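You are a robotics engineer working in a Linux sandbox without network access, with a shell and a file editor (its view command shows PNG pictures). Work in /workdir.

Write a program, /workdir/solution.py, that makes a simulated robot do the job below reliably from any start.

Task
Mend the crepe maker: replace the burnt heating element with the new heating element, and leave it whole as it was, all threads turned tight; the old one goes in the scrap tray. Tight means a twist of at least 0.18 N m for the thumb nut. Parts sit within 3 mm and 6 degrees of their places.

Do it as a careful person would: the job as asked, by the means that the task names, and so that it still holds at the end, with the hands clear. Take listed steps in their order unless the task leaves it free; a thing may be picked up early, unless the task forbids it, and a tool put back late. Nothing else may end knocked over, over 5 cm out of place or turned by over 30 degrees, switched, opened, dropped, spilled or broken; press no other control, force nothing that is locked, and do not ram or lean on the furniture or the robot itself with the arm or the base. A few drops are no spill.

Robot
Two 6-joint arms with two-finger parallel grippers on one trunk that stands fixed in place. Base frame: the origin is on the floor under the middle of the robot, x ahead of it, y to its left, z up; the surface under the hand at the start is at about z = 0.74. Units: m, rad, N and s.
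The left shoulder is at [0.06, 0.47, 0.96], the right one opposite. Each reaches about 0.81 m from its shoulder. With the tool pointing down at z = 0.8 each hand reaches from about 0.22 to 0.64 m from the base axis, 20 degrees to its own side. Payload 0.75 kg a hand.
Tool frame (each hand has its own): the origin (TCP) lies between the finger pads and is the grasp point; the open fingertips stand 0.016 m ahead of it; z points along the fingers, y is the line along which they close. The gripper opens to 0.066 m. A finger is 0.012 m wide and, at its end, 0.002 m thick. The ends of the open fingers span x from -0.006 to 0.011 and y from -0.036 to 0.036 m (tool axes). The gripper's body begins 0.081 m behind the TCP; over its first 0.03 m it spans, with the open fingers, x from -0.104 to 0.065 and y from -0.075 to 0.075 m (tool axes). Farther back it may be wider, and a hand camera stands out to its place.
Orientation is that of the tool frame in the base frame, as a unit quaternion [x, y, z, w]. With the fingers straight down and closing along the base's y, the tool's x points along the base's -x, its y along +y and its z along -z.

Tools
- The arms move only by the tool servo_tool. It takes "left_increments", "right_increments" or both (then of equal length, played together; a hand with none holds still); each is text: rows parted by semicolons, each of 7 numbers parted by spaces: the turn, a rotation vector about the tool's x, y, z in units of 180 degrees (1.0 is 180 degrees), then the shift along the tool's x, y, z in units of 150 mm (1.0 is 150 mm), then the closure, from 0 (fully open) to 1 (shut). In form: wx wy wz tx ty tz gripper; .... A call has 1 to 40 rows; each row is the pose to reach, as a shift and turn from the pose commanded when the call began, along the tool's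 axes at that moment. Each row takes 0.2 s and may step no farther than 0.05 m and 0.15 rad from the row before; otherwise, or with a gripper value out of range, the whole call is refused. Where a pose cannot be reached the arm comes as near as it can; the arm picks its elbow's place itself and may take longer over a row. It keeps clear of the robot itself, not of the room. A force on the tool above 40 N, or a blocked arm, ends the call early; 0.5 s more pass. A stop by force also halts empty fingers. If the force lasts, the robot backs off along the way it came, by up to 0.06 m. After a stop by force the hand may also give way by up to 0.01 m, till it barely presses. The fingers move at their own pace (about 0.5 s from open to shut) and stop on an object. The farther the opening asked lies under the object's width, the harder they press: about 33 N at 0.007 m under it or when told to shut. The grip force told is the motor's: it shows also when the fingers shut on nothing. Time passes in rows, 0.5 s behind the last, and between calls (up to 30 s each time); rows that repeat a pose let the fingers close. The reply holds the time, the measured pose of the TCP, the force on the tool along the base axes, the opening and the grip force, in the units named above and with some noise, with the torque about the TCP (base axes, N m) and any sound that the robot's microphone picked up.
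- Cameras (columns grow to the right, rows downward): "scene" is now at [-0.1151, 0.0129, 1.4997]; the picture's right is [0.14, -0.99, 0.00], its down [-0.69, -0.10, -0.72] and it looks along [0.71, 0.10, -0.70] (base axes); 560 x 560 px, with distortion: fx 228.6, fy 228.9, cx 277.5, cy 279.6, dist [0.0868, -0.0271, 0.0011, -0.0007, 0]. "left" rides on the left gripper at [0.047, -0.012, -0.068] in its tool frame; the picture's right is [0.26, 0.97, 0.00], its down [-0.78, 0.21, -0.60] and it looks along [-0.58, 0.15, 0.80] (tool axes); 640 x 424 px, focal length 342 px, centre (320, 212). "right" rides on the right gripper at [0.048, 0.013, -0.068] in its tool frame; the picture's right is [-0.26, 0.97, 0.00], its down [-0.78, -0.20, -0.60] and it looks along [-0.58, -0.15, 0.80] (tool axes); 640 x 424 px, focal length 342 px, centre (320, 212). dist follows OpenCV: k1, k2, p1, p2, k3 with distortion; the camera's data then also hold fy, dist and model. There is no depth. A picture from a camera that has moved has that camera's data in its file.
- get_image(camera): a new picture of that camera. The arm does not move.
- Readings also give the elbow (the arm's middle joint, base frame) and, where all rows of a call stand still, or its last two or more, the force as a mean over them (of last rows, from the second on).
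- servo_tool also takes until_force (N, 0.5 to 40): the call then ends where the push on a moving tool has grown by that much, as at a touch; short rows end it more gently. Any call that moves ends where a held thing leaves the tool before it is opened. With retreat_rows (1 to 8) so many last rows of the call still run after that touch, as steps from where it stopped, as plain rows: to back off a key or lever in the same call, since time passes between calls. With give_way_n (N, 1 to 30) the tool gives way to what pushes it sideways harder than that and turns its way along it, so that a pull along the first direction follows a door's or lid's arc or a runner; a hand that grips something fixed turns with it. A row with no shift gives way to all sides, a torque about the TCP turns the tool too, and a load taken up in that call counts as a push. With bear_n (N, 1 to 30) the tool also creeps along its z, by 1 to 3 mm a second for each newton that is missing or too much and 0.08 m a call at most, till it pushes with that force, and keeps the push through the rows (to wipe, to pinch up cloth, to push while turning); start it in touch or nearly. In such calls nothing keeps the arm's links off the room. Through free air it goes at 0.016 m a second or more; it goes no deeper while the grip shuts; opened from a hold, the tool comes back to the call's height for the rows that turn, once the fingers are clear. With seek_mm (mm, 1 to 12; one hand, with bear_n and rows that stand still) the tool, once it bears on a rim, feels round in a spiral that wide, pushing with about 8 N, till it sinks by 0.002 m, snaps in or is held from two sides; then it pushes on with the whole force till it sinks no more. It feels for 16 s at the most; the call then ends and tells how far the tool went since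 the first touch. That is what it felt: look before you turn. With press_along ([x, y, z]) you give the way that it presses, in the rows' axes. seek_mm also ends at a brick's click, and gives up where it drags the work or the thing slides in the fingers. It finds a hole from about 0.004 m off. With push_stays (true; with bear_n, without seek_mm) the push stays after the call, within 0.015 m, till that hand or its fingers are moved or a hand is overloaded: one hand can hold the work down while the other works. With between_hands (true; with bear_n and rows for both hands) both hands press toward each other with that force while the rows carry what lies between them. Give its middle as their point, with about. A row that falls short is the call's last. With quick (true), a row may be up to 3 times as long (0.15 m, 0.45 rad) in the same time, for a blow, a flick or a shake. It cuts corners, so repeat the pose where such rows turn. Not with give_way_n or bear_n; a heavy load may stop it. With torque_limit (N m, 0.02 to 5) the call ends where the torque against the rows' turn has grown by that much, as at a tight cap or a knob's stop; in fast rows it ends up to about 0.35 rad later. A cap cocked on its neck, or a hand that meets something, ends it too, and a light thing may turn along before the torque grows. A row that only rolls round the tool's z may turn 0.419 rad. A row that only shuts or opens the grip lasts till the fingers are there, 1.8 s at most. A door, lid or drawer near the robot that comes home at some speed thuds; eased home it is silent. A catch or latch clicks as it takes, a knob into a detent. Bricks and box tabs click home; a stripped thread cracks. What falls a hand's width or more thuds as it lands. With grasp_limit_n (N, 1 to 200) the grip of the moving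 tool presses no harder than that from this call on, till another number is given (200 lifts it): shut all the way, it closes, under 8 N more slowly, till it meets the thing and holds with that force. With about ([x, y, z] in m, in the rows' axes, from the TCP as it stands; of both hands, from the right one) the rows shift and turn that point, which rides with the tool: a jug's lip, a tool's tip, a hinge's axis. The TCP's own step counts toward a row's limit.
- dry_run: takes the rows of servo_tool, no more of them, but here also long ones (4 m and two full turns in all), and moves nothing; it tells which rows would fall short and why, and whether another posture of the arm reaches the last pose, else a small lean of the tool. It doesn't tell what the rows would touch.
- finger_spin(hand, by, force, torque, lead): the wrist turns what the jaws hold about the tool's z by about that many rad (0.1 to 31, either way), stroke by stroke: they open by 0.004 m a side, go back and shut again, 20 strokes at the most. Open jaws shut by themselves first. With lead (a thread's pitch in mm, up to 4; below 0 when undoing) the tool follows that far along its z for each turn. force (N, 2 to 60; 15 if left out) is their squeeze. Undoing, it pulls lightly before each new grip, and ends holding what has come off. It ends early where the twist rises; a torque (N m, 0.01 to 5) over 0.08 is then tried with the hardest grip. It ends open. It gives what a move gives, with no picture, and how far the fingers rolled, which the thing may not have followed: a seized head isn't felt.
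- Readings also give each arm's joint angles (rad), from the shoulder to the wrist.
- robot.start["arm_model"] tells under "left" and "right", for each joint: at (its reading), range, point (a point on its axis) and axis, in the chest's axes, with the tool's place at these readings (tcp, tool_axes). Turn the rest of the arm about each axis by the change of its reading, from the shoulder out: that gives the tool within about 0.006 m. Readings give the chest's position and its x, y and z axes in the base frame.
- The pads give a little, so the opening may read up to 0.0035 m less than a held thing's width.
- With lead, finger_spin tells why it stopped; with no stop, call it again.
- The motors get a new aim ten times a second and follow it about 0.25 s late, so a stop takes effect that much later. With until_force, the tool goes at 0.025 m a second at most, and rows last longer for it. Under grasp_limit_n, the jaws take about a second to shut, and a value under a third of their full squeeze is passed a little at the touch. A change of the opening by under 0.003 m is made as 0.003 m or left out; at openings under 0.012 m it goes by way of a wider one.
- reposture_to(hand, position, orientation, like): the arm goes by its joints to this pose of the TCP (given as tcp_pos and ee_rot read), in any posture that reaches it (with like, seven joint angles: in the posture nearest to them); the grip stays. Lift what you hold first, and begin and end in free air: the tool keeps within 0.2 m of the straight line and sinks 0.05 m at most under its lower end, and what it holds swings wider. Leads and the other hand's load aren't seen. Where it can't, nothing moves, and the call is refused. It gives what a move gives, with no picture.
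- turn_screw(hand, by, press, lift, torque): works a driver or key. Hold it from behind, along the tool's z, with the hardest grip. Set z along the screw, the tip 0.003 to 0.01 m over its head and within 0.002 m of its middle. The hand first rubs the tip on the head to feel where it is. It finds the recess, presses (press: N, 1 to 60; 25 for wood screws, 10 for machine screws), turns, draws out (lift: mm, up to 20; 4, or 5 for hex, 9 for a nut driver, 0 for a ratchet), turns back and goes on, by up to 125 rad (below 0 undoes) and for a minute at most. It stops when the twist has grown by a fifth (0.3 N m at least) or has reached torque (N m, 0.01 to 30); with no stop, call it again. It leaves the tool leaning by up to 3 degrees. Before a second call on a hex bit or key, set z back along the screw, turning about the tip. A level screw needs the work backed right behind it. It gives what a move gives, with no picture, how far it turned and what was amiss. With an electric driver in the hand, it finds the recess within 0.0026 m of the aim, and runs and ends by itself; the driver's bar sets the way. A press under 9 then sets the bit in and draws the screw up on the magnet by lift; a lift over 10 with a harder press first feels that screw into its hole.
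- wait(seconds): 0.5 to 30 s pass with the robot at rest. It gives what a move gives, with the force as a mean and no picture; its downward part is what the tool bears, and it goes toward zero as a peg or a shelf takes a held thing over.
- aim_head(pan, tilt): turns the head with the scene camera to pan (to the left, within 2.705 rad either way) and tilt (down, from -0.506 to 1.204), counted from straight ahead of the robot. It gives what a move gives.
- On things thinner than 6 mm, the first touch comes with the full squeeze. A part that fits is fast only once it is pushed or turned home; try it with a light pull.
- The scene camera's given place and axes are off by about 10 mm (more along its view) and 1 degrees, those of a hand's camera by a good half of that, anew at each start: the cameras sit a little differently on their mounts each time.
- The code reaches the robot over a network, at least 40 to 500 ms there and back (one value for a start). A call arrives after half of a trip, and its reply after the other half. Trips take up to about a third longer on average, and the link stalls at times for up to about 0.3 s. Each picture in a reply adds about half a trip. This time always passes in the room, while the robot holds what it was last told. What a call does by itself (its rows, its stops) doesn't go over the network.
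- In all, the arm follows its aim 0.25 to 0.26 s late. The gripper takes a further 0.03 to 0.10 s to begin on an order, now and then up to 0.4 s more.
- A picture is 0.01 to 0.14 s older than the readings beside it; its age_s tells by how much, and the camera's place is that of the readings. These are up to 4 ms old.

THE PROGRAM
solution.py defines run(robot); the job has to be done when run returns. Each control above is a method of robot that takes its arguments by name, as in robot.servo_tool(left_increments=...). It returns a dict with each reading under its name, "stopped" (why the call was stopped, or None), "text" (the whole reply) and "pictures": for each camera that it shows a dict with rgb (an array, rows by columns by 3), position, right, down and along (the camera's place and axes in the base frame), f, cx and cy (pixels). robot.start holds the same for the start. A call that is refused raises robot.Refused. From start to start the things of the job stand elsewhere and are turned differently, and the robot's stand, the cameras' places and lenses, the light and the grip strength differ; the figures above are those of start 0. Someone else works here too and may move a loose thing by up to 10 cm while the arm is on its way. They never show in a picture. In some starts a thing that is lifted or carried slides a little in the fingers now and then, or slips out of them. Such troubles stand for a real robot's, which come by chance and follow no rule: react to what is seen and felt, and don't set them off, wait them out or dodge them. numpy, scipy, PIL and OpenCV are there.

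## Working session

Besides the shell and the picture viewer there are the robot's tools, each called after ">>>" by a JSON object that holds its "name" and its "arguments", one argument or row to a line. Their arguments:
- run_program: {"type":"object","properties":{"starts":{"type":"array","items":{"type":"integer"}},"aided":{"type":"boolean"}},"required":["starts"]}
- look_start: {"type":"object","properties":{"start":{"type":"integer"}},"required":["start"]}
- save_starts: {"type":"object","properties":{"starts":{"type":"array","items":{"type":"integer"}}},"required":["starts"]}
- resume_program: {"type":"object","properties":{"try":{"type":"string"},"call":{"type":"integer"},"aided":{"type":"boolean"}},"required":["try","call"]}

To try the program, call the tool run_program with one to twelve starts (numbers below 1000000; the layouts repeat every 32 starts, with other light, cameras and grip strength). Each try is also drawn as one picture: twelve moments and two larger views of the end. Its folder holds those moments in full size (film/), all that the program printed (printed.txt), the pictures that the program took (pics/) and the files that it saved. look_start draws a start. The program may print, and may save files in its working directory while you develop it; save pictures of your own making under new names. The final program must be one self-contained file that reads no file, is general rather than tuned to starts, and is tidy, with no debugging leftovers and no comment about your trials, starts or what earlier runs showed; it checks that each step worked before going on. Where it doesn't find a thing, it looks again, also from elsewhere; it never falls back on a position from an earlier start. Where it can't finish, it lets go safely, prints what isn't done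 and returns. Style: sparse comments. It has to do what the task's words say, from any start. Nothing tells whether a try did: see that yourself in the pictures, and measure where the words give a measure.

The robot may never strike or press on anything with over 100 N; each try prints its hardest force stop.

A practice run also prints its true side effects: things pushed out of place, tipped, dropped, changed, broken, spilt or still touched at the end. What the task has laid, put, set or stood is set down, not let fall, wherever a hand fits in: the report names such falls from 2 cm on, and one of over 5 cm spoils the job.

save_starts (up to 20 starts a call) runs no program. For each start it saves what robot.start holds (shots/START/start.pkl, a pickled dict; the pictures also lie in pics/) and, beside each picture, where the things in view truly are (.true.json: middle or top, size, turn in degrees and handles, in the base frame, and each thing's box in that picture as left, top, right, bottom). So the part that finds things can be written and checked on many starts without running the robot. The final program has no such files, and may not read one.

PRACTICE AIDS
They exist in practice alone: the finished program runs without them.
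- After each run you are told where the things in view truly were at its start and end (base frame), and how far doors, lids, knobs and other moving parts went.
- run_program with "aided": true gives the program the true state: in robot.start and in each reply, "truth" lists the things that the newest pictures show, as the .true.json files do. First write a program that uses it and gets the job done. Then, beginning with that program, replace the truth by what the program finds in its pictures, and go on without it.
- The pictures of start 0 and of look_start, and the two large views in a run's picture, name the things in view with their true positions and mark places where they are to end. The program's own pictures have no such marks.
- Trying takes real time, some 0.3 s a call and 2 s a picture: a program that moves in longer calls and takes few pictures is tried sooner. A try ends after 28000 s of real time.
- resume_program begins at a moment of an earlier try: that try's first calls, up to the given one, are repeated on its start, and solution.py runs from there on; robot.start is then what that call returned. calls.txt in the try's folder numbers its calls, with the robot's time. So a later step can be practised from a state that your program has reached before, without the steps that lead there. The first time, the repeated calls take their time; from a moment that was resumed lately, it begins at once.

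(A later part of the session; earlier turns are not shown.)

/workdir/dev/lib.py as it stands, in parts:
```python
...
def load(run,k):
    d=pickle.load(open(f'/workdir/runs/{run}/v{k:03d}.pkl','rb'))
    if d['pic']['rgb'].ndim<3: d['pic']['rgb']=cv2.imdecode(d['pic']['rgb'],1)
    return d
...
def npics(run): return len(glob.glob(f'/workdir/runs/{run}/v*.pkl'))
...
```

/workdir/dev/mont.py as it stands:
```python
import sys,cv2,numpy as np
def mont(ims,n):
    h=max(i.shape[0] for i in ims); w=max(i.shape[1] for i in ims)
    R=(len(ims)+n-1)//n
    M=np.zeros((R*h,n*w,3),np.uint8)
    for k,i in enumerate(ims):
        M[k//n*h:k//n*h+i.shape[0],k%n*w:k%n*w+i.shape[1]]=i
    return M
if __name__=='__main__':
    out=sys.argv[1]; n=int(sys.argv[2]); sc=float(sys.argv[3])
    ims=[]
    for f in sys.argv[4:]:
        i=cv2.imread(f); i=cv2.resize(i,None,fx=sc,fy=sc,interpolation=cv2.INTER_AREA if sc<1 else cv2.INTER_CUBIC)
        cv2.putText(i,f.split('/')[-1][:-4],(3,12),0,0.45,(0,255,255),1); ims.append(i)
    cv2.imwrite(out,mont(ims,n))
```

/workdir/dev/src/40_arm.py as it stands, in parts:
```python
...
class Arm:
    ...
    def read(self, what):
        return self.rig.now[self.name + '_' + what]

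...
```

```bash
cd /workdir/dev; cat src/60_handling* src/65_nuts*
```

```text
# ---------------------------------------------------------------- taking, putting and fitting

FINGER_ROOM = 0.018


class Handling(Looking):
    def holds(self, arm, part):
        return abs(arm.opening - part.width) < 0.004

    def attach(self, arm, part, pose):
        arm.load, arm.carried = part, inv(arm.camera(arm.q)) @ pose
        part.fitted = False

    def take(self, arm, part, grip):
        """Picks a part up, from its seat or from the table, at the tool pose grip in the part's frame."""
        self.alone(arm)
        arm.grip = closure(part.width + FINGER_ROOM)
        arm.swing(up(0.035) @ part.pose @ grip, CLEAR)
        pic = self.see(arm, need=part.fitted)
        if part.fitted:
            part.pose = self.seat(part)
            if not self.spot(arm, pic, part, TRACKED):
                raise Trouble('the %s is not in its seat' % part.name)
        elif not self.spot(arm, pic, part, reach=40):
            part.astray = True
            raise Trouble('the %s is not where it lay' % part.name)
        arm.line(part.pose @ grip, step=0.012)
        arm.settle(part.pose @ grip)
        arm.fingers(0)
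        if not self.holds(arm, part):
            part.astray = not part.fitted
            raise Trouble('the fingers missed the %s' % part.name)
        self.attach(arm, part, part.pose)

    def lift(self, arm, height=0.03):
        arm.line(up(height) @ arm.pose, step=0.012)
        self.see(arm)

    def release(self, arm):
        part = arm.load
        part.pose, arm.load = arm.load_pose, None
        arm.fingers(part.width + FINGER_ROOM)
        arm.line(up(0.035) @ arm.pose)

    def put(self, arm, place):
        part = arm.load
        arm.swing(arm.placing(up(0.014) @ place), CLEAR)
        self.see(arm)
        arm.line(arm.placing(up(0.0005) @ place), step=0.006, free=False)
        self.release(arm)
        part.astray = not self.spot(arm, arm.look(), part, guess=place)

    def lay(self, arm, places):
        """Puts what a hand holds down at the first of the places that it reaches."""
        grip = inv(arm.load_pose) @ arm.pose
        for spare, place in ((s, P) for s in (0.8, 0.2) for P in places):
            place = self.holdable(arm, arm.load, place, grip, spare)
            if place is not None:
                return self.put(arm, place)
        raise Trouble('there is no place within reach for the %s' % arm.load.name)

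    def pick(self, arm, part, grips, spare):
        """Takes a part from the table with the first of the grips that the arm can use."""
        grips = self.grips_at(arm, part, part.pose, grips, spare)
        if grips:
            part.pose = self.holdable(arm, part, part.pose, grips[0], spare)
            self.take(arm, part, grips[0])
            self.lift(arm)
        return bool(grips)

    def reaching(self, arm, part, places, spare):
        return [G for G in part.grips if any(self.grips_at(arm, part, P, [G], spare) for P in places)]

    def transfer(self, part, places):
        """Brings a part to one of the places; where no arm reaches both ends, by way of the table between them."""
        for _ in range(3):
            if part.astray:
                self.search(part)
            for spare in (1.0, 0.3):
                grips = {arm: self.reaching(arm, part, places, spare) for arm in self.arms}
                for arm in self.arms:
                    if self.pick(arm, part, grips[arm], spare):
                        return self.lay(arm, places)
                if self.hand_over(part, grips, spare):
                    break
        raise Trouble('the %s cannot be brought to its place' % part.name)

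    def hand_over(self, part, grips, spare):
        giver, taker = self.arms if part.pose[1, 3] > 0 else self.arms[::-1]
        taken = [apply(self.rig.anchor, MAKER_FOOT)] + [apply(p.pose, p.foot) for p in self.lying(part)]
        usable = self.grips_at(giver, part, part.pose, None, spare)
        yaws = np.array([-90, -120, 180, -150, -60, 150, -30, 90, 120, 0]) * DEG
        gap, overhang = (0.02, 0.0) if spare > 0.5 else (0.01, 0.052)
        for P in self.free_places(part.foot, (self.table.low[0] + 0.13, -0.06), yaws, taken, gap, overhang, 0.2):
            if self.grips_at(giver, part, P, usable, spare + 0.2) and self.grips_at(taker, part, P, grips[taker], spare + 0.4):
                self.pick(giver, part, self.grips_at(giver, part, P, usable, spare + 0.2), spare)
                self.lay(giver, [P])
                return True
        return False

    # Below, holes names for each arm at work the point of the load that has to pass over a pin.

    def borne(self, holes):
        """The pose of a load that is held by one hand or by two."""
        if len(holes) == 1:
            return next(iter(holes)).load_pose
        a, b = (apply(arm.load_pose, holes[arm]) for arm in self.arms)
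        x = unit(b - a)
        P = flat(*(a + b) / 2, np.arctan2(x[1], x[0])) @ ry(-np.arcsin(x[2]))
        return P @ tf(-sum(holes.values()) / 2)

    def bring(self, holes, *places, step=0.006, free=True):
        P, way = self.borne(holes), []
        for A, B in zip((P,) + places, places):
            move = twist(inv(A) @ B)
            n = int(max(norm(move[:3]) / step, norm(move[3:]) / 0.05)) + 1
            way += [blend(A, B, k / n) @ inv(P) for k in range(1, n + 1)]
        self.rig.move({arm: arm.checked([arm.solve(D @ arm.pose) for D in way]) for arm in holes}, free)

    def offset(self, arm, hole):
        """How far a hole of the load is from its place, along the maker's axes."""
        return apply(inv(self.seat(arm.load)) @ arm.load_pose, hole) - hole

    def shoulder_step(self, arm, hole, height):
        """The step of the shoulder alone that lowers a hole to a height over its place."""
        depth = max(0.0, self.offset(arm, hole)[2] - height)
        return np.eye(6)[1] * arm.joint_steps(apply(arm.load_pose, hole), -depth * Z)[1]

    def sink(self, holes, height):
        self.rig.move({arm: arm.nudged(self.shoulder_step(arm, hole, height)) for arm, hole in holes.items()})
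        for arm in holes:
            self.see(arm)
        log('sunk', [np.round((self.offset(arm, hole)) * 1e3, 1) for arm, hole in holes.items()], [arm.read('force') for arm in holes])
        return max(self.offset(arm, hole)[2] for arm, hole in holes.items())

    def aim_at(self, holes, mouth, oriented):
        """Hovers just over the pins' tips, and turns the wrists till the shoulders need only sink."""
        for _ in range(6):
            for arm in holes:
                self.see(arm, need=True)
            misses = {arm: mouth * Z - self.offset(arm, hole) for arm, hole in holes.items()}
            along, steps = np.mean([miss[0] for miss in misses.values()]), {}
            for arm, hole in holes.items():
                shift = self.rig.anchor[:3, :3] @ (along, *misses[arm][1:])
                turn = wrap(yaw_of(self.rig.anchor) - yaw_of(arm.load_pose)) if oriented else None
                step = arm.joint_steps(apply(arm.load_pose, hole), shift, turn)
                step[1] *= 1 + 2 * MM / shift[2] if shift[2] < -3.2 * MM else 0
                steps[arm] = step * (np.abs(step) > [1, 0, 1, 2.2e-3, 2.2e-3, 5e-3])
            log('aim', [np.round(m * 1e3, 1) for m in misses.values()], [np.round(s * 1e3, 1) for s in steps.values()])
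            if not np.any(list(steps.values())):
                return
            self.rig.move({arm: arm.nudged(step) for arm, step in steps.items()})

    def feel_round(self, holes, radius, oriented):
        """Circles with the wrists while the load bears on the pins."""
        t = np.arange(1, 19) / 18
        path = np.vstack([np.c_[np.cos(16 * t), np.sin(16 * t), 0 * t, np.sin(11 * t) / 0.09] * (radius * t)[:, None], np.zeros(4)])
        aims = {}
        for arm, hole in holes.items():
            start, point = arm.joints_of(arm.aim), apply(arm.load_pose, hole)
            steps = [arm.joint_steps(point, p[:3], p[3] if oriented else None) * (0, 0, 0, 1, 1, 1) for p in path]
            aims[arm] = [forward(arm.side, start + step) for step in steps]
        self.rig.move(aims)

    def slip_on(self, holes, mouth, oriented=False):
        """Lowers the load till its holes have passed the tips of their pins, at the height mouth over its seat."""
        part = next(iter(holes)).load
        for attempt in range(4):
            seat = self.seat(part)
            if part.shape is NUT:
                seat = flat(*seat[:3, 3], yaw_of(self.borne(holes)))
            self.bring(holes, up(mouth + 0.008) @ seat, free=attempt == 0)
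            self.aim_at(holes, mouth, oriented)
            if self.sink(holes, mouth - 0.005) < mouth - 0.002:
                return
            self.feel_round(holes, (3 + attempt) * MM, oriented)
            if self.sink(holes, mouth - 0.003) < mouth - 0.002:
                return
        raise Trouble('the %s does not go on' % part.name)

    def offer(self, part, seat, mouth):
        """Carries a part with the left hand to over its pins."""
        arm = self.left
        if arm.load is part and tilt_of(inv(arm.load_pose) @ arm.pose) > 0.1:
            self.lay(arm, [part.park])
        if arm.load is not part:
            if part.astray:
                self.search(part)
            grips = [G for G in part.grips[:2] if self.can(arm, seat @ G, 0.5)]
            if not self.pick(arm, part, grips, 0.3):
                self.transfer(part, [part.park])
                raise Trouble('the %s lay out of reach' % part.name)
        arm.swing(arm.placing(up(mouth + 0.02) @ seat), CLEAR)
        self.see(arm, need=True)
        if tilt_of(inv(arm.load_pose) @ arm.pose) > 0.1:
            raise Trouble('the %s is askew in the fingers' % part.name)

    def leave_seated(self, arm):
        """Lets go of a part in its seat, and looks whether it sits right."""
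        part = arm.load
        self.rig.ease(arm)
        self.release(arm)
        part.fitted = True
        self.check_seated(arm, part)

    def check_seated(self, arm, part):
        pic = self.see(arm, need=True)
        fit = find(pic, part.shape, self.seat(part), TRACKED * (1, 1, 1, 3, 3, 3), [(HOUSING, self.rig.anchor)])
        P = inv(self.seat(part)) @ pic.pose @ fit.T
        say('seated', part.name, '%.2f' % fit.share, mmdeg(P), np.round((apply(P, part.spot) - part.spot) * 1e3, 1))
        return fit.share > 0.6 and norm(apply(P, part.spot) - part.spot) < 0.0025 and tilt_of(P) < 3 * DEG


# ---------------------------------------------------------------- the thumb nuts

ROLL_END = 2.85
PERCH, STUD_TIP = 6 * MM, 14 * MM
ASTRIDE = 0.04
ORIGIN = np.zeros(3)


def rolled(A, angle, shift=0.0):
    n = int(abs(angle) / 0.415) + 1
    return [up(shift * k / n) @ A @ rz(angle * k / n) for k in range(1, n + 1)]


class Nuts(Handling):
    def over(self, nut, roll, lift=0.0):
        """The left hand upright round a nut, its last joint at roll."""
        T = tips(apply(nut.pose, nut.spot) + lift * Z)
        return T @ tf(PAD) @ rz(self.left.solve(T)[5] - roll) @ tf(-PAD)

    def straddle(self, nut, roll):
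        arm = self.left
        self.alone(arm)
        nut.pose = self.seat(nut)
        arm.grip = closure(ASTRIDE)
        arm.swing(self.over(nut, roll, 0.026), CLEAR)
        pic = self.see(arm)
        if not self.spot(arm, pic, nut, TRACKED * (2, 2, 2, 1, 1, 1), 40, self.seat(nut)):
            raise Trouble('the %s is not on its stud' % nut.name)
        arm.line(self.over(nut, roll), step=0.012)

    def centre(self, nut, roll):
        """Brings the open fingers round a nut, and tells how far it stands over its seat."""
        arm = self.left
        if abs(arm.q[5] - roll) > 0.5 or arm.opening < ASTRIDE - 0.005:
            arm.fingers(ASTRIDE)
            self.straddle(nut, roll)
        if not self.spot(arm, arm.look(), nut, TRACKED * (1.5, 1.5, 1.5, 1, 1, 1)):
            raise Trouble('the %s is not on its stud' % nut.name)
        for _ in range(3):
            if np.all(np.abs(apply(inv(arm.pose) @ nut.pose, nut.spot) - PAD) < [0.002, 0.003, 0.002]):
                break
            arm.line(self.over(nut, roll))
        log('risen %.1f' % ((nut.pose - self.seat(nut))[2, 3] * 1e3))
        return (nut.pose - self.seat(nut))[2, 3]

    def on_axis(self, nut):
        """The command that puts the hand's axis on the nut's."""
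        return tf((nut.pose - self.left.pose)[:3, 3] * (1, 1, 0)) @ self.left.read_pose()

    def stroke(self, nut, angle, back=True):
        """Shuts the fingers and turns; then opens them and turns back."""
        A = self.on_axis(nut)
        steps = [0.0, A] + rolled(A, angle, 0.001 if angle < 0 else -0.002)
        nut.pose = up(-angle / (2 * np.pi) * 0.9 * MM) @ nut.pose
        return self.rig.play({self.left: steps + ([ASTRIDE] + rolled(steps[-1], -angle) if back else [])})

    def turn_back(self, angle):
        self.rig.play({self.left: [ASTRIDE] + rolled(self.left.aim, angle)})

    def unscrew(self, nut):
        arm = self.left
        self.straddle(nut, -ROLL_END)
        for count in range(16):
            risen = self.centre(nut, -ROLL_END)
            nearly = count >= 6 or (risen > 5.5 * MM and count > 0)
            if not self.stroke(nut, -2 * ROLL_END, back=not nearly) or not nearly:
                continue
            if self.holds(arm, nut):
                arm.line(up(0.007) @ arm.pose, free=False)
                say('lift', count, arm.read('force'))
                if arm.read('force')[2] > -9:
                    self.attach(arm, nut, tf(apply(arm.pose, PAD) - nut.spot))
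                    return self.lift(arm)
                self.rig.ease(arm)
            self.turn_back(2 * ROLL_END)
        raise Trouble('the %s does not come off' % nut.name)

    def perch(self, nut):
        """Sets a nut on its stud, the camera looking across the maker."""
        arm, inward = self.left, -np.sign(nut.seat[0, 3])
        self.offer(nut, self.seat(nut) @ rz(np.pi / 2 - 0.8 * inward if inward else 0.8), STUD_TIP)
        self.slip_on({arm: ORIGIN}, STUD_TIP)
        self.sink({arm: ORIGIN}, PERCH - MM)
        nut.pose, nut.fitted, arm.load = tf(arm.load_pose[:3, 3]), True, None
        self.rig.ease(arm)
        self.turn_back(arm.q[5] - ROLL_END)

    def wind(self, nut):
        """A slow stroke; where it meets resistance, twists on as hard as the grip allows and tells the torque."""
        arm, A = self.left, self.on_axis(nut)
        self.rig.play({arm: [0.0, A]})
        turns = [up(-0.001) @ A @ rz(2 * ROLL_END * k / 30) for k in range(1, 31)]
        if self.rig.play({arm: turns}, torque_limit=0.12):
            self.turn_back(-2 * ROLL_END)
            return 0.0
        torque = 0.0
        while torque < 0.45 and self.holds(arm, nut) and len(turns) > 26 and arm.q[5] > -ROLL_END:
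            self.rig.play({arm: [arm.aim @ rz(0.05)]})
            torque, turns = max(torque, arm.read('wrist_torque')[2]), turns[1:]
        self.turn_back(arm.q[5] - ROLL_END)
        return torque

    def tighten(self, nut):
        torque = 0.0
        for count in range(16):
            risen = self.centre(nut, ROLL_END)
            friction = min(abs(self.left.read('wrist_torque')[2]), 0.14) if count else 0.14
            if torque > friction + 0.22 and risen < 1.2 * MM:
                say('tight', nut.name, count, torque, friction, '%.1f' % (risen * 1e3))
                return self.left.line(up(0.035) @ self.left.pose)
            if risen > 1.5 * MM and count < 7:
                self.stroke(nut, 2 * ROLL_END)
            else:
                torque = self.wind(nut)
        raise Trouble('the %s does not get tight' % nut.name)
```

```bash
cd /workdir/dev; cat src/70_job* src/90_run* devhead.py devrun.py
```

```text
# ---------------------------------------------------------------- the job

EAR = 0.13
PLUG_MOUTH, BAR_MOUTHS, PLATE_MOUTH = 11 * MM, (23.5 * MM, 11.5 * MM), 19.5 * MM
OVER_STUDS = 0.07


def ears(M):
    return apply(M, [(-EAR, 0, 0), (EAR, 0, 0)])


def towed(M, g, goal):
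    """The poses that the maker takes while its ear on the side g is drawn straight to goal."""
    ear, tail, way = apply(M, (g * EAR, 0, 0)), apply(M, (-g * 0.2, 0, 0)), []
    for p in np.linspace(ear, goal, int(norm(goal - ear) / 0.012) + 2)[1:]:
        ahead = unit(p - tail)
        tail = p - (0.2 + EAR) * ahead
        way.append(flat(*(p - EAR * ahead), np.arctan2(g * ahead[1], g * ahead[0])))
    return way


class Job(Nuts):
    def prepare(self):
        for arm in self.arms:
            arm.grip = 0.0
        stands = [(0.36, 0.42), (0.3, 0.3), (0.34, 0.55)]
        self.rig.move({arm: arm.route(down((0.36, 0.42 * arm.side, 0.97))) for arm in self.arms}, free=True)
        for arm in self.arms:
            for x, y in stands[1:]:
                if arm.find_mount():
                    break
                arm.swing(down((x, y * arm.side, 0.97), 0.6 * arm.side))
        self.find_maker()
        self.home = self.rig.anchor if self.home is None else self.home
        self.survey(self.new, self.tray)

    # sliding the maker

    def tow_plan(self, goal):
        """Which ear to take, how, and where to draw it, to bring the maker nearer to goal."""
        M = self.rig.anchor
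        room = self.room_beside([apply(p.pose, p.foot) for p in self.lying()])
        least = min(room[cells(apply(P, MAKER_FOOT))].min() for P in (M, goal))
        misses = dict(zip((-1, 1), ears(goal) - ears(M)))
        for share, g in ((s, g) for s in (1, 0.7, 0.4) for g in sorted(misses, key=lambda g: -norm(misses[g]))):
            end = apply(M, (g * EAR, 0, 0)) + share * misses[g]
            way = towed(M, g, end)
            foot = np.array([apply(P, MAKER_FOOT) for P in way])
            if norm(share * misses[g]) < 0.014 or room[cells(foot)].min() < min(least - 0.004, 0.008):
                continue
            for pitch in np.arange(0, 0.65, 0.1) if self.table.over(foot, 0.05).all() else ():
                grip = tips((g * EAR, 0, 0.104), 0, pitch)
                if all(self.left.reaches(P @ grip, raised(P @ grip), spare=0.7) for P in (M, way[-1])):
                    return g, grip, end
        return None

    def tow(self, g, grip, end):
        arm = self.left
        self.alone(arm)
        arm.grip = closure(0.056)
        arm.swing(up(0.035) @ self.rig.anchor @ grip, CLEAR)
        self.see(arm, need=True)
        M = self.rig.anchor
        arm.line(M @ grip, step=0.012)
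        arm.settle(M @ grip, 0.003)
        arm.fingers(0)
        if abs(arm.opening - 0.0355) > 0.005:
            raise Trouble('the fingers missed the ear of the plate')
        way = [up(0.004) @ P @ grip for P in towed(M, g, end)]
        if self.rig.play({arm: arm.path(way)}):
            short = (way[-1] - arm.pose)[:3, 3] * (1, 1, 0)
            self.rig.play({arm: [tf(short * t) @ arm.aim for t in (0.4, 0.8, 1.1)]})
        say('tow', g, '%.0f' % (tilt_of(grip) / DEG), np.round((way[-1] - arm.pose)[:3, 3] * 1e3), arm.read('force'))
        self.rig.ease(arm)
        arm.fingers(0.056)
        self.rig.set_anchor(towed(M, g, np.r_[apply(arm.pose, PAD)[:2], TABLE])[-1])
        arm.line(up(0.04) @ self.rig.anchor @ grip)
        self.see(arm, need=True, moved=True)

    def slide(self, goal, good_enough):
        for _ in range(7):
            log('slide', mmdeg(self.rig.anchor), mmdeg(goal))
            if good_enough():
                return True
            plan = self.tow_plan(goal)
            if plan is None:
                return False
            self.tow(*plan)
        return good_enough()

    def draw_near(self):
        """Slides the maker to where the left hand reaches all of it from above and both hands reach its handles."""
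        if not self.workable(self.rig.anchor, 0.8):
            bench = self.bench()
            if bench is None:
                raise Trouble('there is no room to work on the maker')
            self.slide(bench, lambda: norm(ears(bench) - ears(self.rig.anchor)).max() < 0.06 and self.workable(self.rig.anchor, 0.8))
            self.survey()
        self.plan_parks()
        for distance, turn in ((0.3, 0.0), (0.2, 0.5)):
            if self.face(self.right, apply(self.rig.anchor, (0.1, 0, 0.1)), distance, turn):
                self.see(self.right)

    def slide_back(self):
        near = lambda limit: norm(ears(self.home) - ears(self.rig.anchor)).max() < limit
        if not self.slide(self.home, lambda: near(0.025)) and not near(0.05):
            raise Trouble('the maker is not back where it stood')

    def plan_parks(self):
        parks = next(filter(None, (self.parks(self.rig.anchor, spare) for spare in (1.0, 0.7, 0.4))), None)
        if parks is None:
            raise Trouble('there is no room to lay the parts aside')
        for part, place in parks.items():
            part.park = place
        log('parks', {p.name: mmdeg(P)[[0, 1, 5]].tolist() for p, P in parks.items()})

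    # the plate

    def take_plate(self, other_end):
        """Takes the plate by both handles, each hand after its own look."""
        plate, seen = self.plate, {}
        if plate.astray:
            self.search(plate)
        if plate.fitted:
            plate.pose = self.seat(plate)
        plate.pose = plate.pose @ rz(np.pi * (plate.pose[1, 0] > 0))
        for arm in self.arms[::-1]:
            grips = (self.handle_grip(arm, plate.pose, other_end, spare=spare) for spare in (1.0, 0.6, 0.2))
            grip = next((G for G in grips if G is not None), None)
            if grip is None:
                raise Trouble('a handle of the plate is out of reach')
            arm.grip = 0.0
            arm.swing(plate.pose @ grip @ up(-0.07), CLEAR)
            for back in (0.025, 0.0):
                pic = self.see(arm, need=plate.fitted)
                if plate.fitted:
                    plate.pose = self.seat(plate)
                elif not self.spot(arm, pic, plate, reach=40):
                    plate.astray = True
                    raise Trouble('the plate is not where it lay')
                arm.line(plate.pose @ grip @ up(-back), step=0.012)
            arm.settle(plate.pose @ grip, 0.002)
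            seen[arm] = plate.pose
        self.rig.play({arm: [0.0] for arm in self.arms})
        if not all(self.holds(arm, plate) for arm in self.arms):
            raise Trouble('the fingers missed a handle of the plate')
        for arm in self.arms:
            self.attach(arm, plate, seen[arm])

    def carry_plate(self, place, hover):
        """Lifts the plate over the studs, carries it and brings it down to hover over a place."""
        P = self.borne(self.holes)
        if P[2, 3] < self.seat(self.plate)[2, 3] + OVER_STUDS - 0.01:
            self.bring(self.holes, up(0.022) @ P)
        top = self.seat(self.plate)[2, 3] + OVER_STUDS
        self.bring(self.holes, flat(*P[:2, 3], top, yaw_of(P)), step=0.018)
        for places in ([], [flat(*place[:2, 3], top, yaw_of(place))]):
            if places:
                self.bring(self.holes, *places, step=0.022)
            for arm in self.arms:
                self.see(arm)
            log('plate', mmdeg(self.borne(self.holes)), [arm.read('force') for arm in self.arms])
        self.bring(self.holes, up(hover) @ place, step=0.018)
        for arm in self.arms:
            self.see(arm)

    def leave_plate(self, place):
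        self.bring(self.holes, up(-0.002) @ place, free=False)
        self.plate.pose = self.borne(self.holes)
        log('plate down', mmdeg(inv(place) @ self.plate.pose), [arm.read('force') for arm in self.arms])
        self.rig.ease(*self.arms)
        for arm in self.arms:
            arm.load = None
        self.rig.play({arm: [OPEN] for arm in self.arms})
        self.rig.move({arm: arm.path([arm.pose @ up(-0.04)]) for arm in self.arms}, free=True)

    @property
    def holes(self):
        return {arm: np.array([-arm.side * EAR, 0, 0.031]) for arm in self.arms}

    def plate_off(self):
        plate = self.plate
        if not self.left.load:
            self.take_plate(plate.park)
        self.carry_plate(plate.park, 0.014)
        self.leave_plate(plate.park)
        plate.astray = not self.spot(self.left, self.left.look(), plate)

    def plate_on(self):
        plate = self.plate
        if not self.left.load:
            self.take_plate(self.seat(plate))
        self.carry_plate(self.seat(plate), PLATE_MOUTH + 0.022)
        self.slip_on(self.holes, PLATE_MOUTH)
        self.leave_plate(self.seat(plate))
        plate.fitted = True
        if not all([self.check_seated(arm, plate) for arm in self.arms]):
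            say('plate not seated')

    # the inside

    def remove(self, part):
        """Takes a part out of the maker and lays it aside."""
        arm = self.left
        if part.fitted and part.shape is NUT:
            self.unscrew(part)
        elif part.fitted:
            part.pose = self.seat(part)
            self.take(arm, part, part.grips[0])
            if part is self.old:
                self.unplug()
            arm.line(up(0.03) @ arm.pose, step=0.008, free=False)
            self.lift(arm, 0.02)
        if arm.load:
            self.lay(arm, [part.park])
        if part.astray:
            self.search(part)

    def unplug(self):
        arm, P = self.left, self.left.pose
        for force in (12, 20, 28, 36, 44, 52):
            self.rig.move({arm: [blend(arm.aim, arm.pressing(P, force * Z), t) for t in (0.5, 1)]})
            say('pull', force, arm.read('force'), np.round((arm.pose - P)[:3, 3] * 1e3, 1))
            if (arm.pose - P)[2, 3] > 0.005:
                return
        raise Trouble('the burnt element does not come out')

    def plug_in(self):
        arm, new = self.left, self.new
        self.offer(new, self.seat(new), PLUG_MOUTH + 0.01)
        self.slip_on({arm: new.spot}, PLUG_MOUTH, oriented=True)
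        P = arm.placing(self.seat(new))
        for force in (8, 16, 24, 30, 35):
            self.rig.play({arm: [blend(arm.aim, arm.pressing(P, -force * Z), t) for t in (0.33, 0.66, 1)]})
            self.see(arm)
            say('push', force, arm.read('force'), np.round(self.offset(arm, new.spot) * 1e3, 1), extra(self.rig.now))
            if force > 20 and self.offset(arm, new.spot)[2] < MM:
                return self.leave_seated(arm)
        raise Trouble('the new element does not go home')

    def bar_on(self):
        arm, bar = self.left, self.bar
        self.offer(bar, self.seat(bar), BAR_MOUTHS[0])
        for mouth in BAR_MOUTHS:
            self.slip_on({arm: ORIGIN}, mouth, oriented=True)
        self.bring({arm: ORIGIN}, up(-MM) @ self.seat(bar), free=False)
        self.leave_seated(arm)

    def screw_on(self, nut):
        if not nut.fitted:
            self.perch(nut)
        self.tighten(nut)

    def tray_places(self):
        """Poses of an element that lies flat in the tray, those nearest to its middle first."""
        shifts = sorted(((x, y, 0.004) for x in (0, -0.012, 0.012) for y in (0, -0.012, 0.012)), key=lambda s: norm(np.array(s)))
        return [self.tray.pose @ tf(shift) @ rz(yaw) @ tf((0, 0.006, 0)) for shift in shifts for yaw in np.arange(24) * np.pi / 12]

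    def scrap(self):
        self.search(self.tray)
        self.transfer(self.old, self.tray_places())
        if self.old.astray:
            self.search(self.old)
        inside = apply(inv(self.tray.pose) @ self.old.pose, np.vstack([hoops(76), patch(20, -88, -62)]))
        say('in tray', np.abs(inside).max(0))
        if np.abs(inside[:, :2]).max() > 0.11:
            raise Trouble('the burnt element does not lie inside the tray')

    def steps(self):
        left, right, inner = self.nuts
        return [('find the maker and the parts', self.prepare),
                ('draw the maker within reach', self.draw_near),
                ('lay the new element ready', lambda: self.transfer(self.new, [self.new.park])),
                ('take the left thumb nut off', lambda: self.remove(left)),
                ('take the right thumb nut off', lambda: self.remove(right)),
                ('lift the plate off', self.plate_off),
                ('take the inner thumb nut off', lambda: self.remove(inner)),
                ('take the clamp bar off', lambda: self.remove(self.bar)),
                ('pull the burnt element out', lambda: self.remove(self.old)),
                ('plug the new element in', self.plug_in),
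                ('put the clamp bar back', self.bar_on),
                ('screw the inner thumb nut tight', lambda: self.screw_on(inner)),
                ('put the plate back', self.plate_on),
                ('screw the left thumb nut tight', lambda: self.screw_on(left)),
                ('screw the right thumb nut tight', lambda: self.screw_on(right)),
                ('lay the burnt element in the scrap tray', self.scrap),
                ('slide the maker back', self.slide_back),
                ('take the hands away', lambda: self.rest(*self.arms))]

    def back_off(self):
        """After a mishap: stops pressing, opens empty hands and lifts them clear."""
        self.rig.ease(*self.arms)
        if all(arm.load for arm in self.arms):
            return
        for arm in self.arms:
            if arm.load is self.plate:
                arm.line(up(TABLE + 0.005 - arm.load_pose[2, 3]) @ arm.pose, step=0.008)
                arm.load = None
            if not arm.load and arm.grip > 0.9:
                arm.fingers(OPEN if arm.opening > 0.045 else 0.048)
            if arm.pose[2, 3] < CLEAR - 0.01:
                self.rig.play({arm: arm.path([raised(arm.pose)])})


def run(robot):
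    job = Job(robot)
    steps = job.steps()
    while steps:
        for attempt in range(4):
            try:
                if attempt:
                    job.back_off()
                steps[0][1]()
                break
            except (Trouble, robot.Refused) as trouble:
                print('%s: %s' % (steps[0][0], trouble))
        else:
            break
        steps.pop(0)
    print('Not done: ' + '; '.join(name for name, _ in steps) if steps else 'Done.')


# ---------------------------------------------------------------- development only
import pickle, os, time
np.set_printoptions(precision=4, suppress=True, linewidth=200)
LOGF = open('log.txt', 'a'); LOG = []; NPIC = [0]
def log(*a):
    print(*a, file=LOGF, flush=True)
def say(*a):
    log('**', *a)
    if str(a[0]).startswith(('!!', 'Trace')): print(*a)
def extra(r):
    return ' | '.join(l for l in r['text'].split('\n') if not l.startswith(('left_', 'right_', 'chest', 'head', 'clock')) and 'joints allow' not in l)
def mmdeg(T):
    return np.round(twist(T) * [1e3, 1e3, 1e3, 1 / DEG, 1 / DEG, 1 / DEG], 1)
NCALL = [0]; T0 = time.time()
START = int(os.getcwd().split('start')[-1]) if 'start' in os.getcwd() else -1
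def _call(self, tool, **kw):
    r = getattr(self.robot, tool)(**kw); NCALL[0] += 1
    self.now = {**self.now, **r}
    hs = [h for h in SIDE if h + '_increments' in kw or kw.get('hand') == h] or (list(SIDE) if tool == 'wait' else [])
    opts = {k: (v if 'incr' not in k else v.count(';') + 1) for k, v in kw.items()}
    s = '#%d %.1f %s %s' % (NCALL[0], r.get('clock', 0), tool[:6], ' '.join('%s=%s' % (k.replace('_increments', ''), v) for k, v in opts.items()))
    for h in hs:
        a = getattr(self, h)
        s += ' %s%s F%s T%s op %.1f/%.0f' % (h[0].upper(), np.round(a.pose[:3, 3] * 1e3, 1), r[h + '_force'], r[h + '_wrist_torque'], r[h + '_opening'] * 1e3, r[h + '_grip_force'])
    log(s, r.get('stopped') or '', extra(r), 'rt%d' % (time.time() - T0))
    return r
Rig.call = _call
def _picture(self, camera):
    r = self.robot.get_image(camera=camera); NCALL[0] += 1
    NPIC[0] += 1; self.now = {**self.now, **r}
    if NPIC[0] == 1: log(list(r))
    arm = getattr(self, camera, None)
    pickle.dump(dict(pic={**r['pictures'][camera], 'rgb': cv2.imencode('.jpg', r['pictures'][camera]['rgb'], [1, 95])[1]}, anchor=self.anchor, cam=camera, last={k: v for k, v in self.now.items() if k != 'pictures'}, truth=r.get('truth'), call=NCALL[0],
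                     mount=arm and arm.mount, error=arm and arm.error), open('v%03d.pkl' % NPIC[0], 'wb'))
    self.truth = r.get('truth')
    log('#%d pic %d %s' % (NCALL[0], NPIC[0], camera))
    return Picture(r['pictures'][camera])
Rig.picture = _picture
def dump_state(job, name):
    rig = job.rig; plain = lambda o: {k: (v.name if k == 'load' and v else v) for k, v in vars(o).items() if k not in ('rig', 'shape', 'foot', 'grips', 'turns', 'seat', 'spot', 'width', 'weight')}
    st = dict(arms={h: plain(getattr(rig, h)) for h in SIDE}, parts={p.name: plain(p) for p in job.parts}, home=job.home, table=job.table and vars(job.table), call=NCALL[0], rig={k: getattr(rig, k) for k in ('state', 'doubt', 'anchor')})
    pickle.dump(st, open('state_%s.pkl' % name, 'wb')); log('STATE', name, 'call', NCALL[0], 'rt', int(time.time() - T0))
def load_state(job, path):
    st = pickle.load(open(path, 'rb')); rig = job.rig
    for h in SIDE:
        arm = getattr(rig, h); vars(arm).update(st['arms'][h])
        arm.load = next((p for p in job.parts if p.name == arm.load), None)
    vars(rig).update(st['rig']); job.home = st['home']; job.table = Table.__new__(Table); vars(job.table).update(st['table'])
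    for p in job.parts: vars(p).update(st['parts'][p.name])
    NCALL[0] = st['call']
def things(rig, *names):
    return [t['centre'] + [t['yaw'], t['tilt']] for t in getattr(rig, 'truth', None) or [] if any(n in t['name'] for n in names) and 'centre' in t]
def truth(rig, name, t=None):
    return [flat(*x['centre'][:2], x['foot_top_z'][0], x['yaw'] * DEG) for x in (t or rig.truth) if x['name'] == name]

_play = Rig.play
def play(self, aims, free=False, **o):
    q0 = {a: (a.q, a.joints_of(a.aim)) for a in aims}
    r = _play(self, aims, free, **o)
    with open('moves.pkl', 'ab') as f:
        for a, p in aims.items():
            pickle.dump(dict(call=NCALL[0], arm=a.name, free=free, q0=q0[a][0], aim0=q0[a][1], cmd=[inverse(a.side, T) for T in p if np.ndim(T)], q=a.q, F=a.read('force'), T=a.read('wrist_torque'), ok=r, op=a.opening), f)
    return r
Rig.play = play


RESUME = @RESUME@
def run(robot):
    import traceback
    job = Job(robot); rig = job.rig
    steps = job.steps(); first, last = 0, @LAST@
    if RESUME:
        first = RESUME[1]; load_state(job, '/workdir/runs/%s_start%d/state_%d.pkl' % (RESUME[0], START, first))
    for k in range(first, min(last, len(steps))):
        name, step = steps[k]
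        for attempt in range(@TRIES@):
            try:
                if attempt: job.back_off()
                step(); break
            except (Trouble, robot.Refused) as t:
                say('!! %s: %s (call %d)' % (name, t, NCALL[0]))
            except Exception:
                say(traceback.format_exc()); return
        else:
            return
        dump_state(job, k + 1)
    print('end', NCALL[0], rig.now['clock'], int(time.time() - T0))
```

```bash
cd /workdir/dev; cat sim.py lib.py vm.py lg.sh sub.py
```

```text
"""Kinematic stand-in: runs solution.py against an ideal robot to catch programming errors."""
import sys,os,pickle,json,numpy as np,types
from scipy.spatial.transform import Rotation as Rot
start=int(sys.argv[1]); os.makedirs(f'/tmp/sim_start{start}',exist_ok=True); os.chdir(f'/tmp/sim_start{start}')
for f in os.listdir('.'): os.remove(f)
S=types.ModuleType('s'); exec(compile(open('/workdir/solution.py').read(),'solution.py','exec'),S.__dict__)
sys.path.insert(0,'/workdir/dev'); from lay import layout
class Refused(Exception): pass
J=[None]; L=layout(start)
tr=lambda n:S.flat(*L[n]['centre'][:2],S.TABLE,np.radians(L[n]['yaw']))
TB=pickle.load(open('/workdir/dev/tables.pkl','rb'))[start]
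class Robot:
    Refused=Refused
    def __init__(s):
        s.start=pickle.load(open(f'/workdir/shots/{start}/start.pkl','rb')); s.start['truth']=list(L.values())
        s.T={h:S.tf(s.start[h+'_tcp_pos'],Rot.from_quat(s.start[h+'_ee_rot']).as_rotvec()) for h in S.SIDE}; s.op={h:.066 for h in S.SIDE}; s.t=0; s.C=dict(s.T); s.rows=0; s.low=[]
    def reply(s,**k):
        r=dict(s.start); r.update(text='',stopped=None,clock=s.t); r.update(k)
        for h in S.SIDE:
            r[h+'_tcp_pos']=list(s.T[h][:3,3]); r[h+'_ee_rot']=list(Rot.from_matrix(s.T[h][:3,:3]).as_quat()); r[h+'_opening']=s.op[h]
            r[h+'_joint angles']=list(np.insert(S.inverse(S.SIDE[h],s.T[h]),2,0)); r[h+'_wrist_torque']=[0,0,0.5*(s.op[h]<.03)]
        return r
    def width(s,h):
        j=J[0]; p=S.apply(s.T[h],S.PAD); c=[(S.norm(S.apply(j.rig.anchor,(g*.13,0,.104))-p),.0355) for g in(-1,1) if j.plate.fitted and all(n.fitted for n in j.nuts) and s.op[h]>.05]
        arm=getattr(j.rig,h)
        if arm.load: return arm.load.width
        for part in j.parts[:-1]:
            P=j.seat(part) if part.fitted else part.pose
            if P is not None: c+=[(S.norm(S.apply(P,part.spot*(g,1,1))-p),part.width) for g in(-1,1)]
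        d,w=min(c); return w if d<.012 else 0
    def servo_tool(s,**k):
        n=0
        for h in S.SIDE:
            if h+'_increments' not in k: continue
            rows=[np.array(r.split(),float) for r in k[h+'_increments'].split(';')]; A=s.C[h]; B=A; qr=S.inverse(S.SIDE[h],s.T[h]); n=len(rows); q0=S.inverse(S.SIDE[h],A)
            assert n<=40
            if 'torque_limit' in k: rows=rows[:5]
            for r in rows:
                C=A@S.tf(r[3:6]*.15,r[:3]*np.pi); d=S.twist(S.inv(B)@C); B=C; q=S.inverse(S.SIDE[h],C)
                assert S.norm(d[:3])<=.05 and (S.norm(d[3:])<=.15 or (S.norm(d[3:5])<.003 and abs(d[5])<.419)),(h,d)
                assert np.all(q>S.LOW-.1) and np.all(q<S.HIGH+.1) and np.abs(q-q0).max()<.6,(h,q,q0); q0=q; qr=np.clip(qr,q-S.FRICTION*.9,q+S.FRICTION*.9)
            s.C[h]=B; s.T[h]=S.forward(S.SIDE[h],qr-getattr(J[0].rig,h).sag(qr)); o=.066*(1-r[6]); s.op[h]=o if o>0.001 else s.op[h] if s.op[h]<.028 else s.width(h)
        s.t+=.2*n+.7; s.rows+=n
        return s.reply(stopped='torque' if 'torque_limit' in k else None)
    def get_image(s,camera):
        p=dict(s.start['pictures'][camera])
        if camera in S.SIDE:
            C=s.T[camera]@S.MOUNT[camera]; p.update(position=C[:3,3],right=C[:3,0],down=C[:3,1],along=C[:3,2]); p['rgb']=p['rgb'][:40,:40]
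        return s.reply(pictures={camera:p})
    def wait(s,seconds): s.t+=seconds; return s.reply()
    def aim_head(s,**k): return s.reply()
_find=S.find
def find(pic,shape,T,*a,**k):
    if pic.w==560 and J[0].home is None: return _find(pic,shape,T,*a,**k)
    if shape is S.NUT and any(n.fitted and S.norm((J[0].seat(n)-T)[:3,3])<.02 for n in J[0].nuts): T=J[0].seat(min(J[0].nuts,key=lambda n:S.norm((J[0].seat(n)-T)[:3,3])))
    return S.Fit(S.inv(pic.pose)@T,np.eye(6)*1e6,1.,200.)
S.find=find
S.scan=lambda pic,shape,middle,*a,**k:[tr('crepe maker housing')] if pic.w==560 else [p.pose for p in J[0].parts if p.shape is shape and p.pose is not None and not p.fitted]
S.Arm.find_mount=lambda s:True
_rt=S.Job.read_table
def rt(s,pic):
    if s.home is None: s.rig.anchor=tr('crepe maker housing')
    t=S.Table.__new__(S.Table); vars(t).update(TB['table']); t.tray=TB['tray']; t.rings=lambda:[TB['new']]; return t
S.Job.read_table=rt
S.dump_state=lambda j,k:S.log('STATE',k,S.NCALL,r.t)
_init=S.Job.__init__
def init(s,r): _init(s,r); J[0]=s
S.Job.__init__=init
r=Robot(); S.run(r); print(start,'ok',round(r.t),'s',S.NCALL,S.NPIC,r.rows)
import glob, pickle, json, sys, os, time
sys.path.insert(0,'/workdir/dev')
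from mont import mont
for _f in sorted(glob.glob('/workdir/dev/src/*.py')): exec(compile(open(_f).read(),_f,'exec'))
np.set_printoptions(precision=4, suppress=True, linewidth=200)
def load(run,k):
    d=pickle.load(open(f'/workdir/runs/{run}/v{k:03d}.pkl','rb'))
    if d['pic']['rgb'].ndim<3: d['pic']['rgb']=cv2.imdecode(d['pic']['rgb'],1)
    return d
log=say=lambda *a:None
def mmdeg(T): return np.round(twist(T) * [1e3, 1e3, 1e3, 1 / DEG, 1 / DEG, 1 / DEG], 1)
def draw(pic,items,sc=1.5,label='',crop=None):
    im=(255*(pic.rgb[...,::-1]/255.)**0.7).astype(np.uint8)
    im=cv2.resize(im,None,fx=sc,fy=sc,interpolation=cv2.INTER_CUBIC)
    for it in items:
        shape,T,col=it[:3]
        uv=outline(pic,shape,T,it[3] if len(it)>3 else ())[2]
        for u in uv: cv2.circle(im,tuple(np.round(((u+.5)*sc-.5)*16).astype(int)),10,col,-1,cv2.LINE_AA,4)
    if crop is not None: im=im[int(crop[1]*sc):int(crop[3]*sc),int(crop[0]*sc):int(crop[2]*sc)].copy()
    cv2.putText(im,label,(3,14),0,0.5,(0,255,255),1)
    return im
def tool_of(d,h): return tf(d['last'][h+'_tcp_pos'],Rotation.from_quat(d['last'][h+'_ee_rot']).as_rotvec())
def handpic(run,k,mask=True):
    d=load(run,k); pic=Picture(d['pic']); h=d['cam']; s=SIDE[h]; e=d['error']
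    q=inverse(s,tool_of(d,h)); pic.tool=forward(s,q+e[:6]); pic.pose=pic.tool@tf(e[6:9],e[9:])@d['mount']
    if mask: mask_fingers(pic,d['mount'],d['last'][h+'_opening'])
    pic.d=d
    return pic
def npics(run): return len(glob.glob(f'/workdir/runs/{run}/v*.pkl'))
def state(run,n): return pickle.load(open(f'/workdir/runs/{run}/state_{n}.pkl','rb'))
def moves(run):
    out=[]
    with open(f'/workdir/runs/{run}/moves.pkl','rb') as f:
        try:
            while True: out.append(pickle.load(f))
        except EOFError: return out
def plot(series,title='',size=(460,300)):
    im=np.full((size[1],size[0],3),255,np.uint8); al=np.vstack([np.c_[x,y] for x,y in series]); lo,hi=np.nanmin(al,0),np.nanmax(al,0)+1e-9
    P=lambda x,y:(int(10+(x-lo[0])/(hi[0]-lo[0])*(size[0]-20)),int(size[1]-10-(y-lo[1])/(hi[1]-lo[1])*(size[1]-30)))
    cv2.line(im,P(lo[0],0),P(hi[0],0),(200,200,200));cv2.line(im,P(0,lo[1]),P(0,hi[1]),(200,200,200))
    for (x,y),c in zip(series,((200,0,0),(0,0,220),(0,150,0),(0,150,200))):
        for a,b in zip(x,y):
            if np.isfinite(a+b): cv2.circle(im,P(a,b),2,c,-1)
    cv2.putText(im,'%s x %.3g..%.3g y %.3g..%.3g'%(title,lo[0],hi[0],lo[1],hi[1]),(3,14),0,.45,(0,0,0)); return im
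import sys,pickle,cv2,numpy as np
sys.path.insert(0,'/workdir/dev'); from mont import mont
run=sys.argv[1]; n=int(sys.argv[2]); sc=float(sys.argv[3]); ims=[]
for k in sys.argv[4:]:
    if '/' in k: run,k=k.split('/')
    d=pickle.load(open(f'/workdir/runs/{run}/v{int(k):03d}.pkl','rb')); im=d['pic']['rgb']
    if im.ndim<3: im=cv2.imdecode(im,1)
    im=(255*(im[...,::-1]/255.)**0.7).astype(np.uint8)
    im=cv2.resize(im,None,fx=sc,fy=sc,interpolation=cv2.INTER_AREA if sc<1 else cv2.INTER_CUBIC)
    cv2.putText(im,run[4:]+' '+k,(3,14),0,0.5,(0,255,255),1); ims.append(im)
cv2.imwrite('/workdir/pics/a.png',mont(ims,n))
#!/bin/bash
# lg.sh RUN FROM TO : log between call numbers
awk -v a=$2 -v b=$3 '/^#[0-9]/{n=substr($1,2)+0} n>=a && n<=b' /workdir/runs/$1/log.txt | sed 's/servo_ //; s/  */ /g; s/ rt[0-9]*$//; s/\[ /[/g; s/ \]/]/g; s/\. / /g; s/\.\]/]/g' | cut -c1-${4:-190}
def sub(f,a,b,n=1):
    f=f if '/' in f or f.endswith('.py') else __import__('glob').glob('/workdir/dev/src/'+f+'*')[0]
    s=open(f).read(); assert s.count(a)==n,(f,a,s.count(a)); open(f,'w').write(s.replace(a,b))
```

View /workdir/start0/pics/000_scene.png

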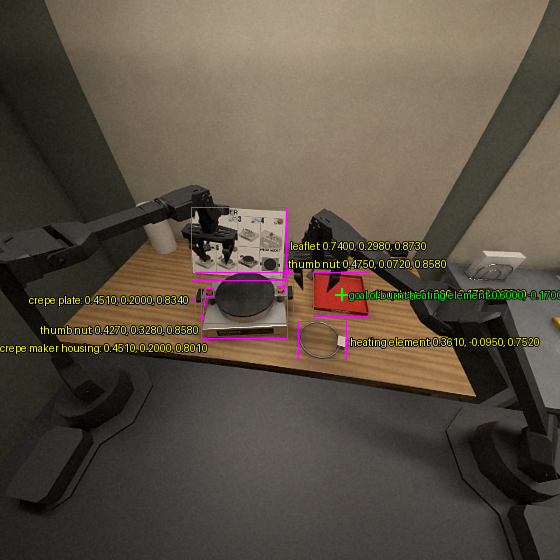

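```bash
cd /workdir/runs; for d in 015_*; do echo "== $d"; cat $d/printed.txt | cut -c1-200; done; ls 015_start34 | head -30; nproc; free -g
```

```text
== 015_start32
!! lay the new element ready: the fingers missed the new element (call 47)
!! lay the new element ready: the new element has slipped out of the fingers (call 61)
== 015_start34
!! screw the inner thumb nut tight: the inner thumb nut has slipped out of the fingers (call 300)
!! screw the inner thumb nut tight: the inner thumb nut cannot be found (call 327)
== 015_start35
!! screw the inner thumb nut tight: the inner thumb nut is not where it lay (call 321)
!! lay the burnt element in the scrap tray: the burnt element has slipped out of the fingers (call 553)
!! slide the maker back: the maker is not where it was expected (call 587)
!! slide the maker back: the maker is not where it was expected (call 591)
== 015_start39
!! lay the new element ready: the new element is not where it lay (call 102)
!! lay the new element ready: the new element has slipped out of the fingers (call 127)
== 015_start41
!! slide the maker back: the maker is not where it was expected (call 576)
!! slide the maker back: the maker is not where it was expected (call 580)
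== 015_start44
!! lay the new element ready: the new element is not where it lay (call 53)
!! lay the new element ready: the new element has slipped out of the fingers (call 80)
== 015_start45
!! lay the new element ready: the fingers missed the new element (call 71)
!! lay the new element ready: the new element is not where it lay (call 80)
== 015_start48
!! put the clamp bar back: the clamp bar has slipped out of the fingers (call 278)
!! put the clamp bar back: the clamp bar cannot be brought to its place (call 292)
== 015_start50
!! draw the maker within reach: there is no room to lay the parts aside (call 33)
!! draw the maker within reach: there is no room to lay the parts aside (call 35)
== 015_start53
!! take the left thumb nut off: the left thumb nut has slipped out of the fingers (call 101)
!! take the left thumb nut off: the left thumb nut cannot be found (call 124)
== 015_start58
!! put the plate back: the plate is not where it was expected (call 386)
!! put the plate back: the maker is not where it was expected (call 424)
== 015_start62
!! lay the new element ready: the new element is not where it lay (call 30)
end 520 1007.9 4567
calls.txt
film
film.png
log.txt
moves.pkl
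pics
printed.txt
solution.py
state_1.pkl
state_10.pkl
state_11.pkl
state_2.pkl
state_3.pkl
state_4.pkl
state_5.pkl
state_6.pkl
state_7.pkl
state_8.pkl
state_9.pkl
v001.pkl
v002.pkl
v003.pkl
v004.pkl
v005.pkl
v006.pkl
v007.pkl
v008.pkl
v009.pkl
v010.pkl
v011.pkl
2
               total        used        free      shared  buff/cache   available
Mem:               3           0           3           0           0           3
Swap:              0           0           0
```

```bash
cd /workdir/dev; ./lg.sh 015_start34 296 304 230; echo; ./lg.sh 015_start48 274 280 230; cat > /tmp/a.py <<'E'
exec(open('/workdir/dev/lib.py').read())
for run,name in (('015_start34','nut'),('015_start48','bar'),('015_start39','element')):
    n=npics(run)
    for k in range(n,n-12,-1):
        d=load(run,k)
        t=[t for t in d['truth'] or [] if name in t['name']]
        if len(t)>=(3 if name=='nut' else 1): print(run,k,d['cam'],t); break
E
python3 /tmp/a.py
```

```text
#296 592.6 left=1 L[582.6 484.4 764.9] F[8.4, -0.9, -3.6] T[0.04, -0.08, 0.01] op 44.7/0
#297 594.3 left=1 L[582.5 484.5 765.2] F[7.1, -0.4, -1.1] T[0.02, 0.1, -0.04] op 27.0/32
#298 595.6 left=3 L[580.9 484.5 791.9] F[0.0, 0.7, -3.2] T[-0.01, -0.09, -0.05] op 28.1/0
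#299 pic 105 left
load 0.52 70 18 [2.8 1.3 0.5 1 1.5 0] tilt 2.4
load 0.47 62 60 [1.3 -3.9 -0.5 -15 2.7 0.3] tilt 15.4
maker 0.00 0 12 [0 0 0 0 0 0] [0 0 -0 0 0 0]
#300 598.1 left=19 L[581.2 484.4 799.9] F[0.8, 0.9, -0.6] T[0.06, 0.08, 0.03] op 0.0/23 stopped in row 1 (left hand): the held thing left the tool; the commanded pose is now the measured one stopped in row 1 (left hand): the held 
** !! screw the inner thumb nut tight: the inner thumb nut has slipped out of the fingers (call 300)
#301 599.3 left=2 right=2 L[581.3 484.4 799.9] F[-0.3, -0.5, 1.0] T[0.05, 0.06, 0.05] op 0.0/24 R[195.8 -698.7 991] F[0.5, -0.8, 0.6] T[0.08, 0.11, 0.0] op 65.8/0
#302 600.6 left=1 L[581.3 484.5 799.9] F[0.1, -0.1, -0.9] T[0.06, 0.05, 0.01] op 47.8/0
#303 602.8 left=7 L[579.5 484.6 924.5] F[0.9, -0.7, -3.1] T[-0.03, -0.09, -0.08] op 47.8/0
#304 604.2 left=3 L[552.9 472.5 935.8] F[3.7, 1.7, -2.5] T[-0.07, -0.07, -0.08] op 47.8/0

#274 550.9 left=1 L[583.5 516.2 760.5] F[2.5, -0.1, 1.6] T[0.0, 0.07, 0.07] op 37.8/0
#275 552.1 left=1 L[582.6 516.7 760.3] F[-4.2, -0.7, 2.2] T[0.03, -0.28, -0.08] op 19.5/30
#276 553.4 left=3 L[579.4 517.4 782.2] F[-0.1, -0.2, -5.5] T[0.02, -0.07, -0.03] op 19.5/30
#277 pic 92 left
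load 0.97 229 18 [-0.3 0.8 -1.2 1.2 -0.8 -0.1] tilt 1.5
maker 0.00 0 12 [0 0 0 0 0 0] [0 -0 0 0 0 0]
#278 556.4 left=22 L[579.3 516.5 930.5] F[-0.8, 0.0, -0.8] T[0.04, -0.06, 0.0] op 0.0/24 stopped in row 5 (left hand): the held thing left the tool; the commanded pose is now the measured one heard: thud | stopped in row 5 (left h
** !! put the clamp bar back: the clamp bar has slipped out of the fingers (call 278)
#279 557.5 left=2 right=2 L[579.3 516.5 930.5] F[-2.2, -1.2, -0.6] T[0.08, -0.04, 0.03] op 0.0/24 R[196.3 -694.9 988] F[-0.6, 0.9, 0.6] T[0.1, 0.04, 0.03] op 65.8/0
#280 558.8 left=1 L[579.3 516.5 930.5] F[-1.9, -0.3, -0.1] T[0.02, -0.06, -0.02] op 47.8/0
015_start34 117 left [{'name': 'thumb nut', 'centre': [0.571, 0.469, 0.754], 'size': [0.028, 0.028, 0.018], 'yaw': 161.0, 'tilt': 90, 'foot_top_z': [0.734, 0.774]}, {'name': 'thumb nut', 'centre': [0.446, 0.565, 0.749], 'size': [0.028, 0.028, 0.018], 'yaw': 131.0, 'tilt': 0, 'foot_top_z': [0.74, 0.758]}, {'name': 'thumb nut', 'centre': [0.34, 0.46, 0.749], 'size': [0.028, 0.028, 0.018], 'yaw': 172.0, 'tilt': 0, 'foot_top_z': [0.74, 0.758]}]
015_start48 97 left [{'name': 'clamp bar', 'centre': [0.573, 0.55, 0.75], 'size': [0.16, 0.02, 0.01], 'yaw': 11.0, 'tilt': 90, 'foot_top_z': [0.74, 0.76]}]
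015_start39 34 left [{'name': 'heating element', 'centre': [0.468, -0.069, 0.768], 'size': [0.152, 0.164, 0.025], 'yaw': -90.0, 'tilt': 1, 'foot_top_z': [0.754, 0.782]}]
```

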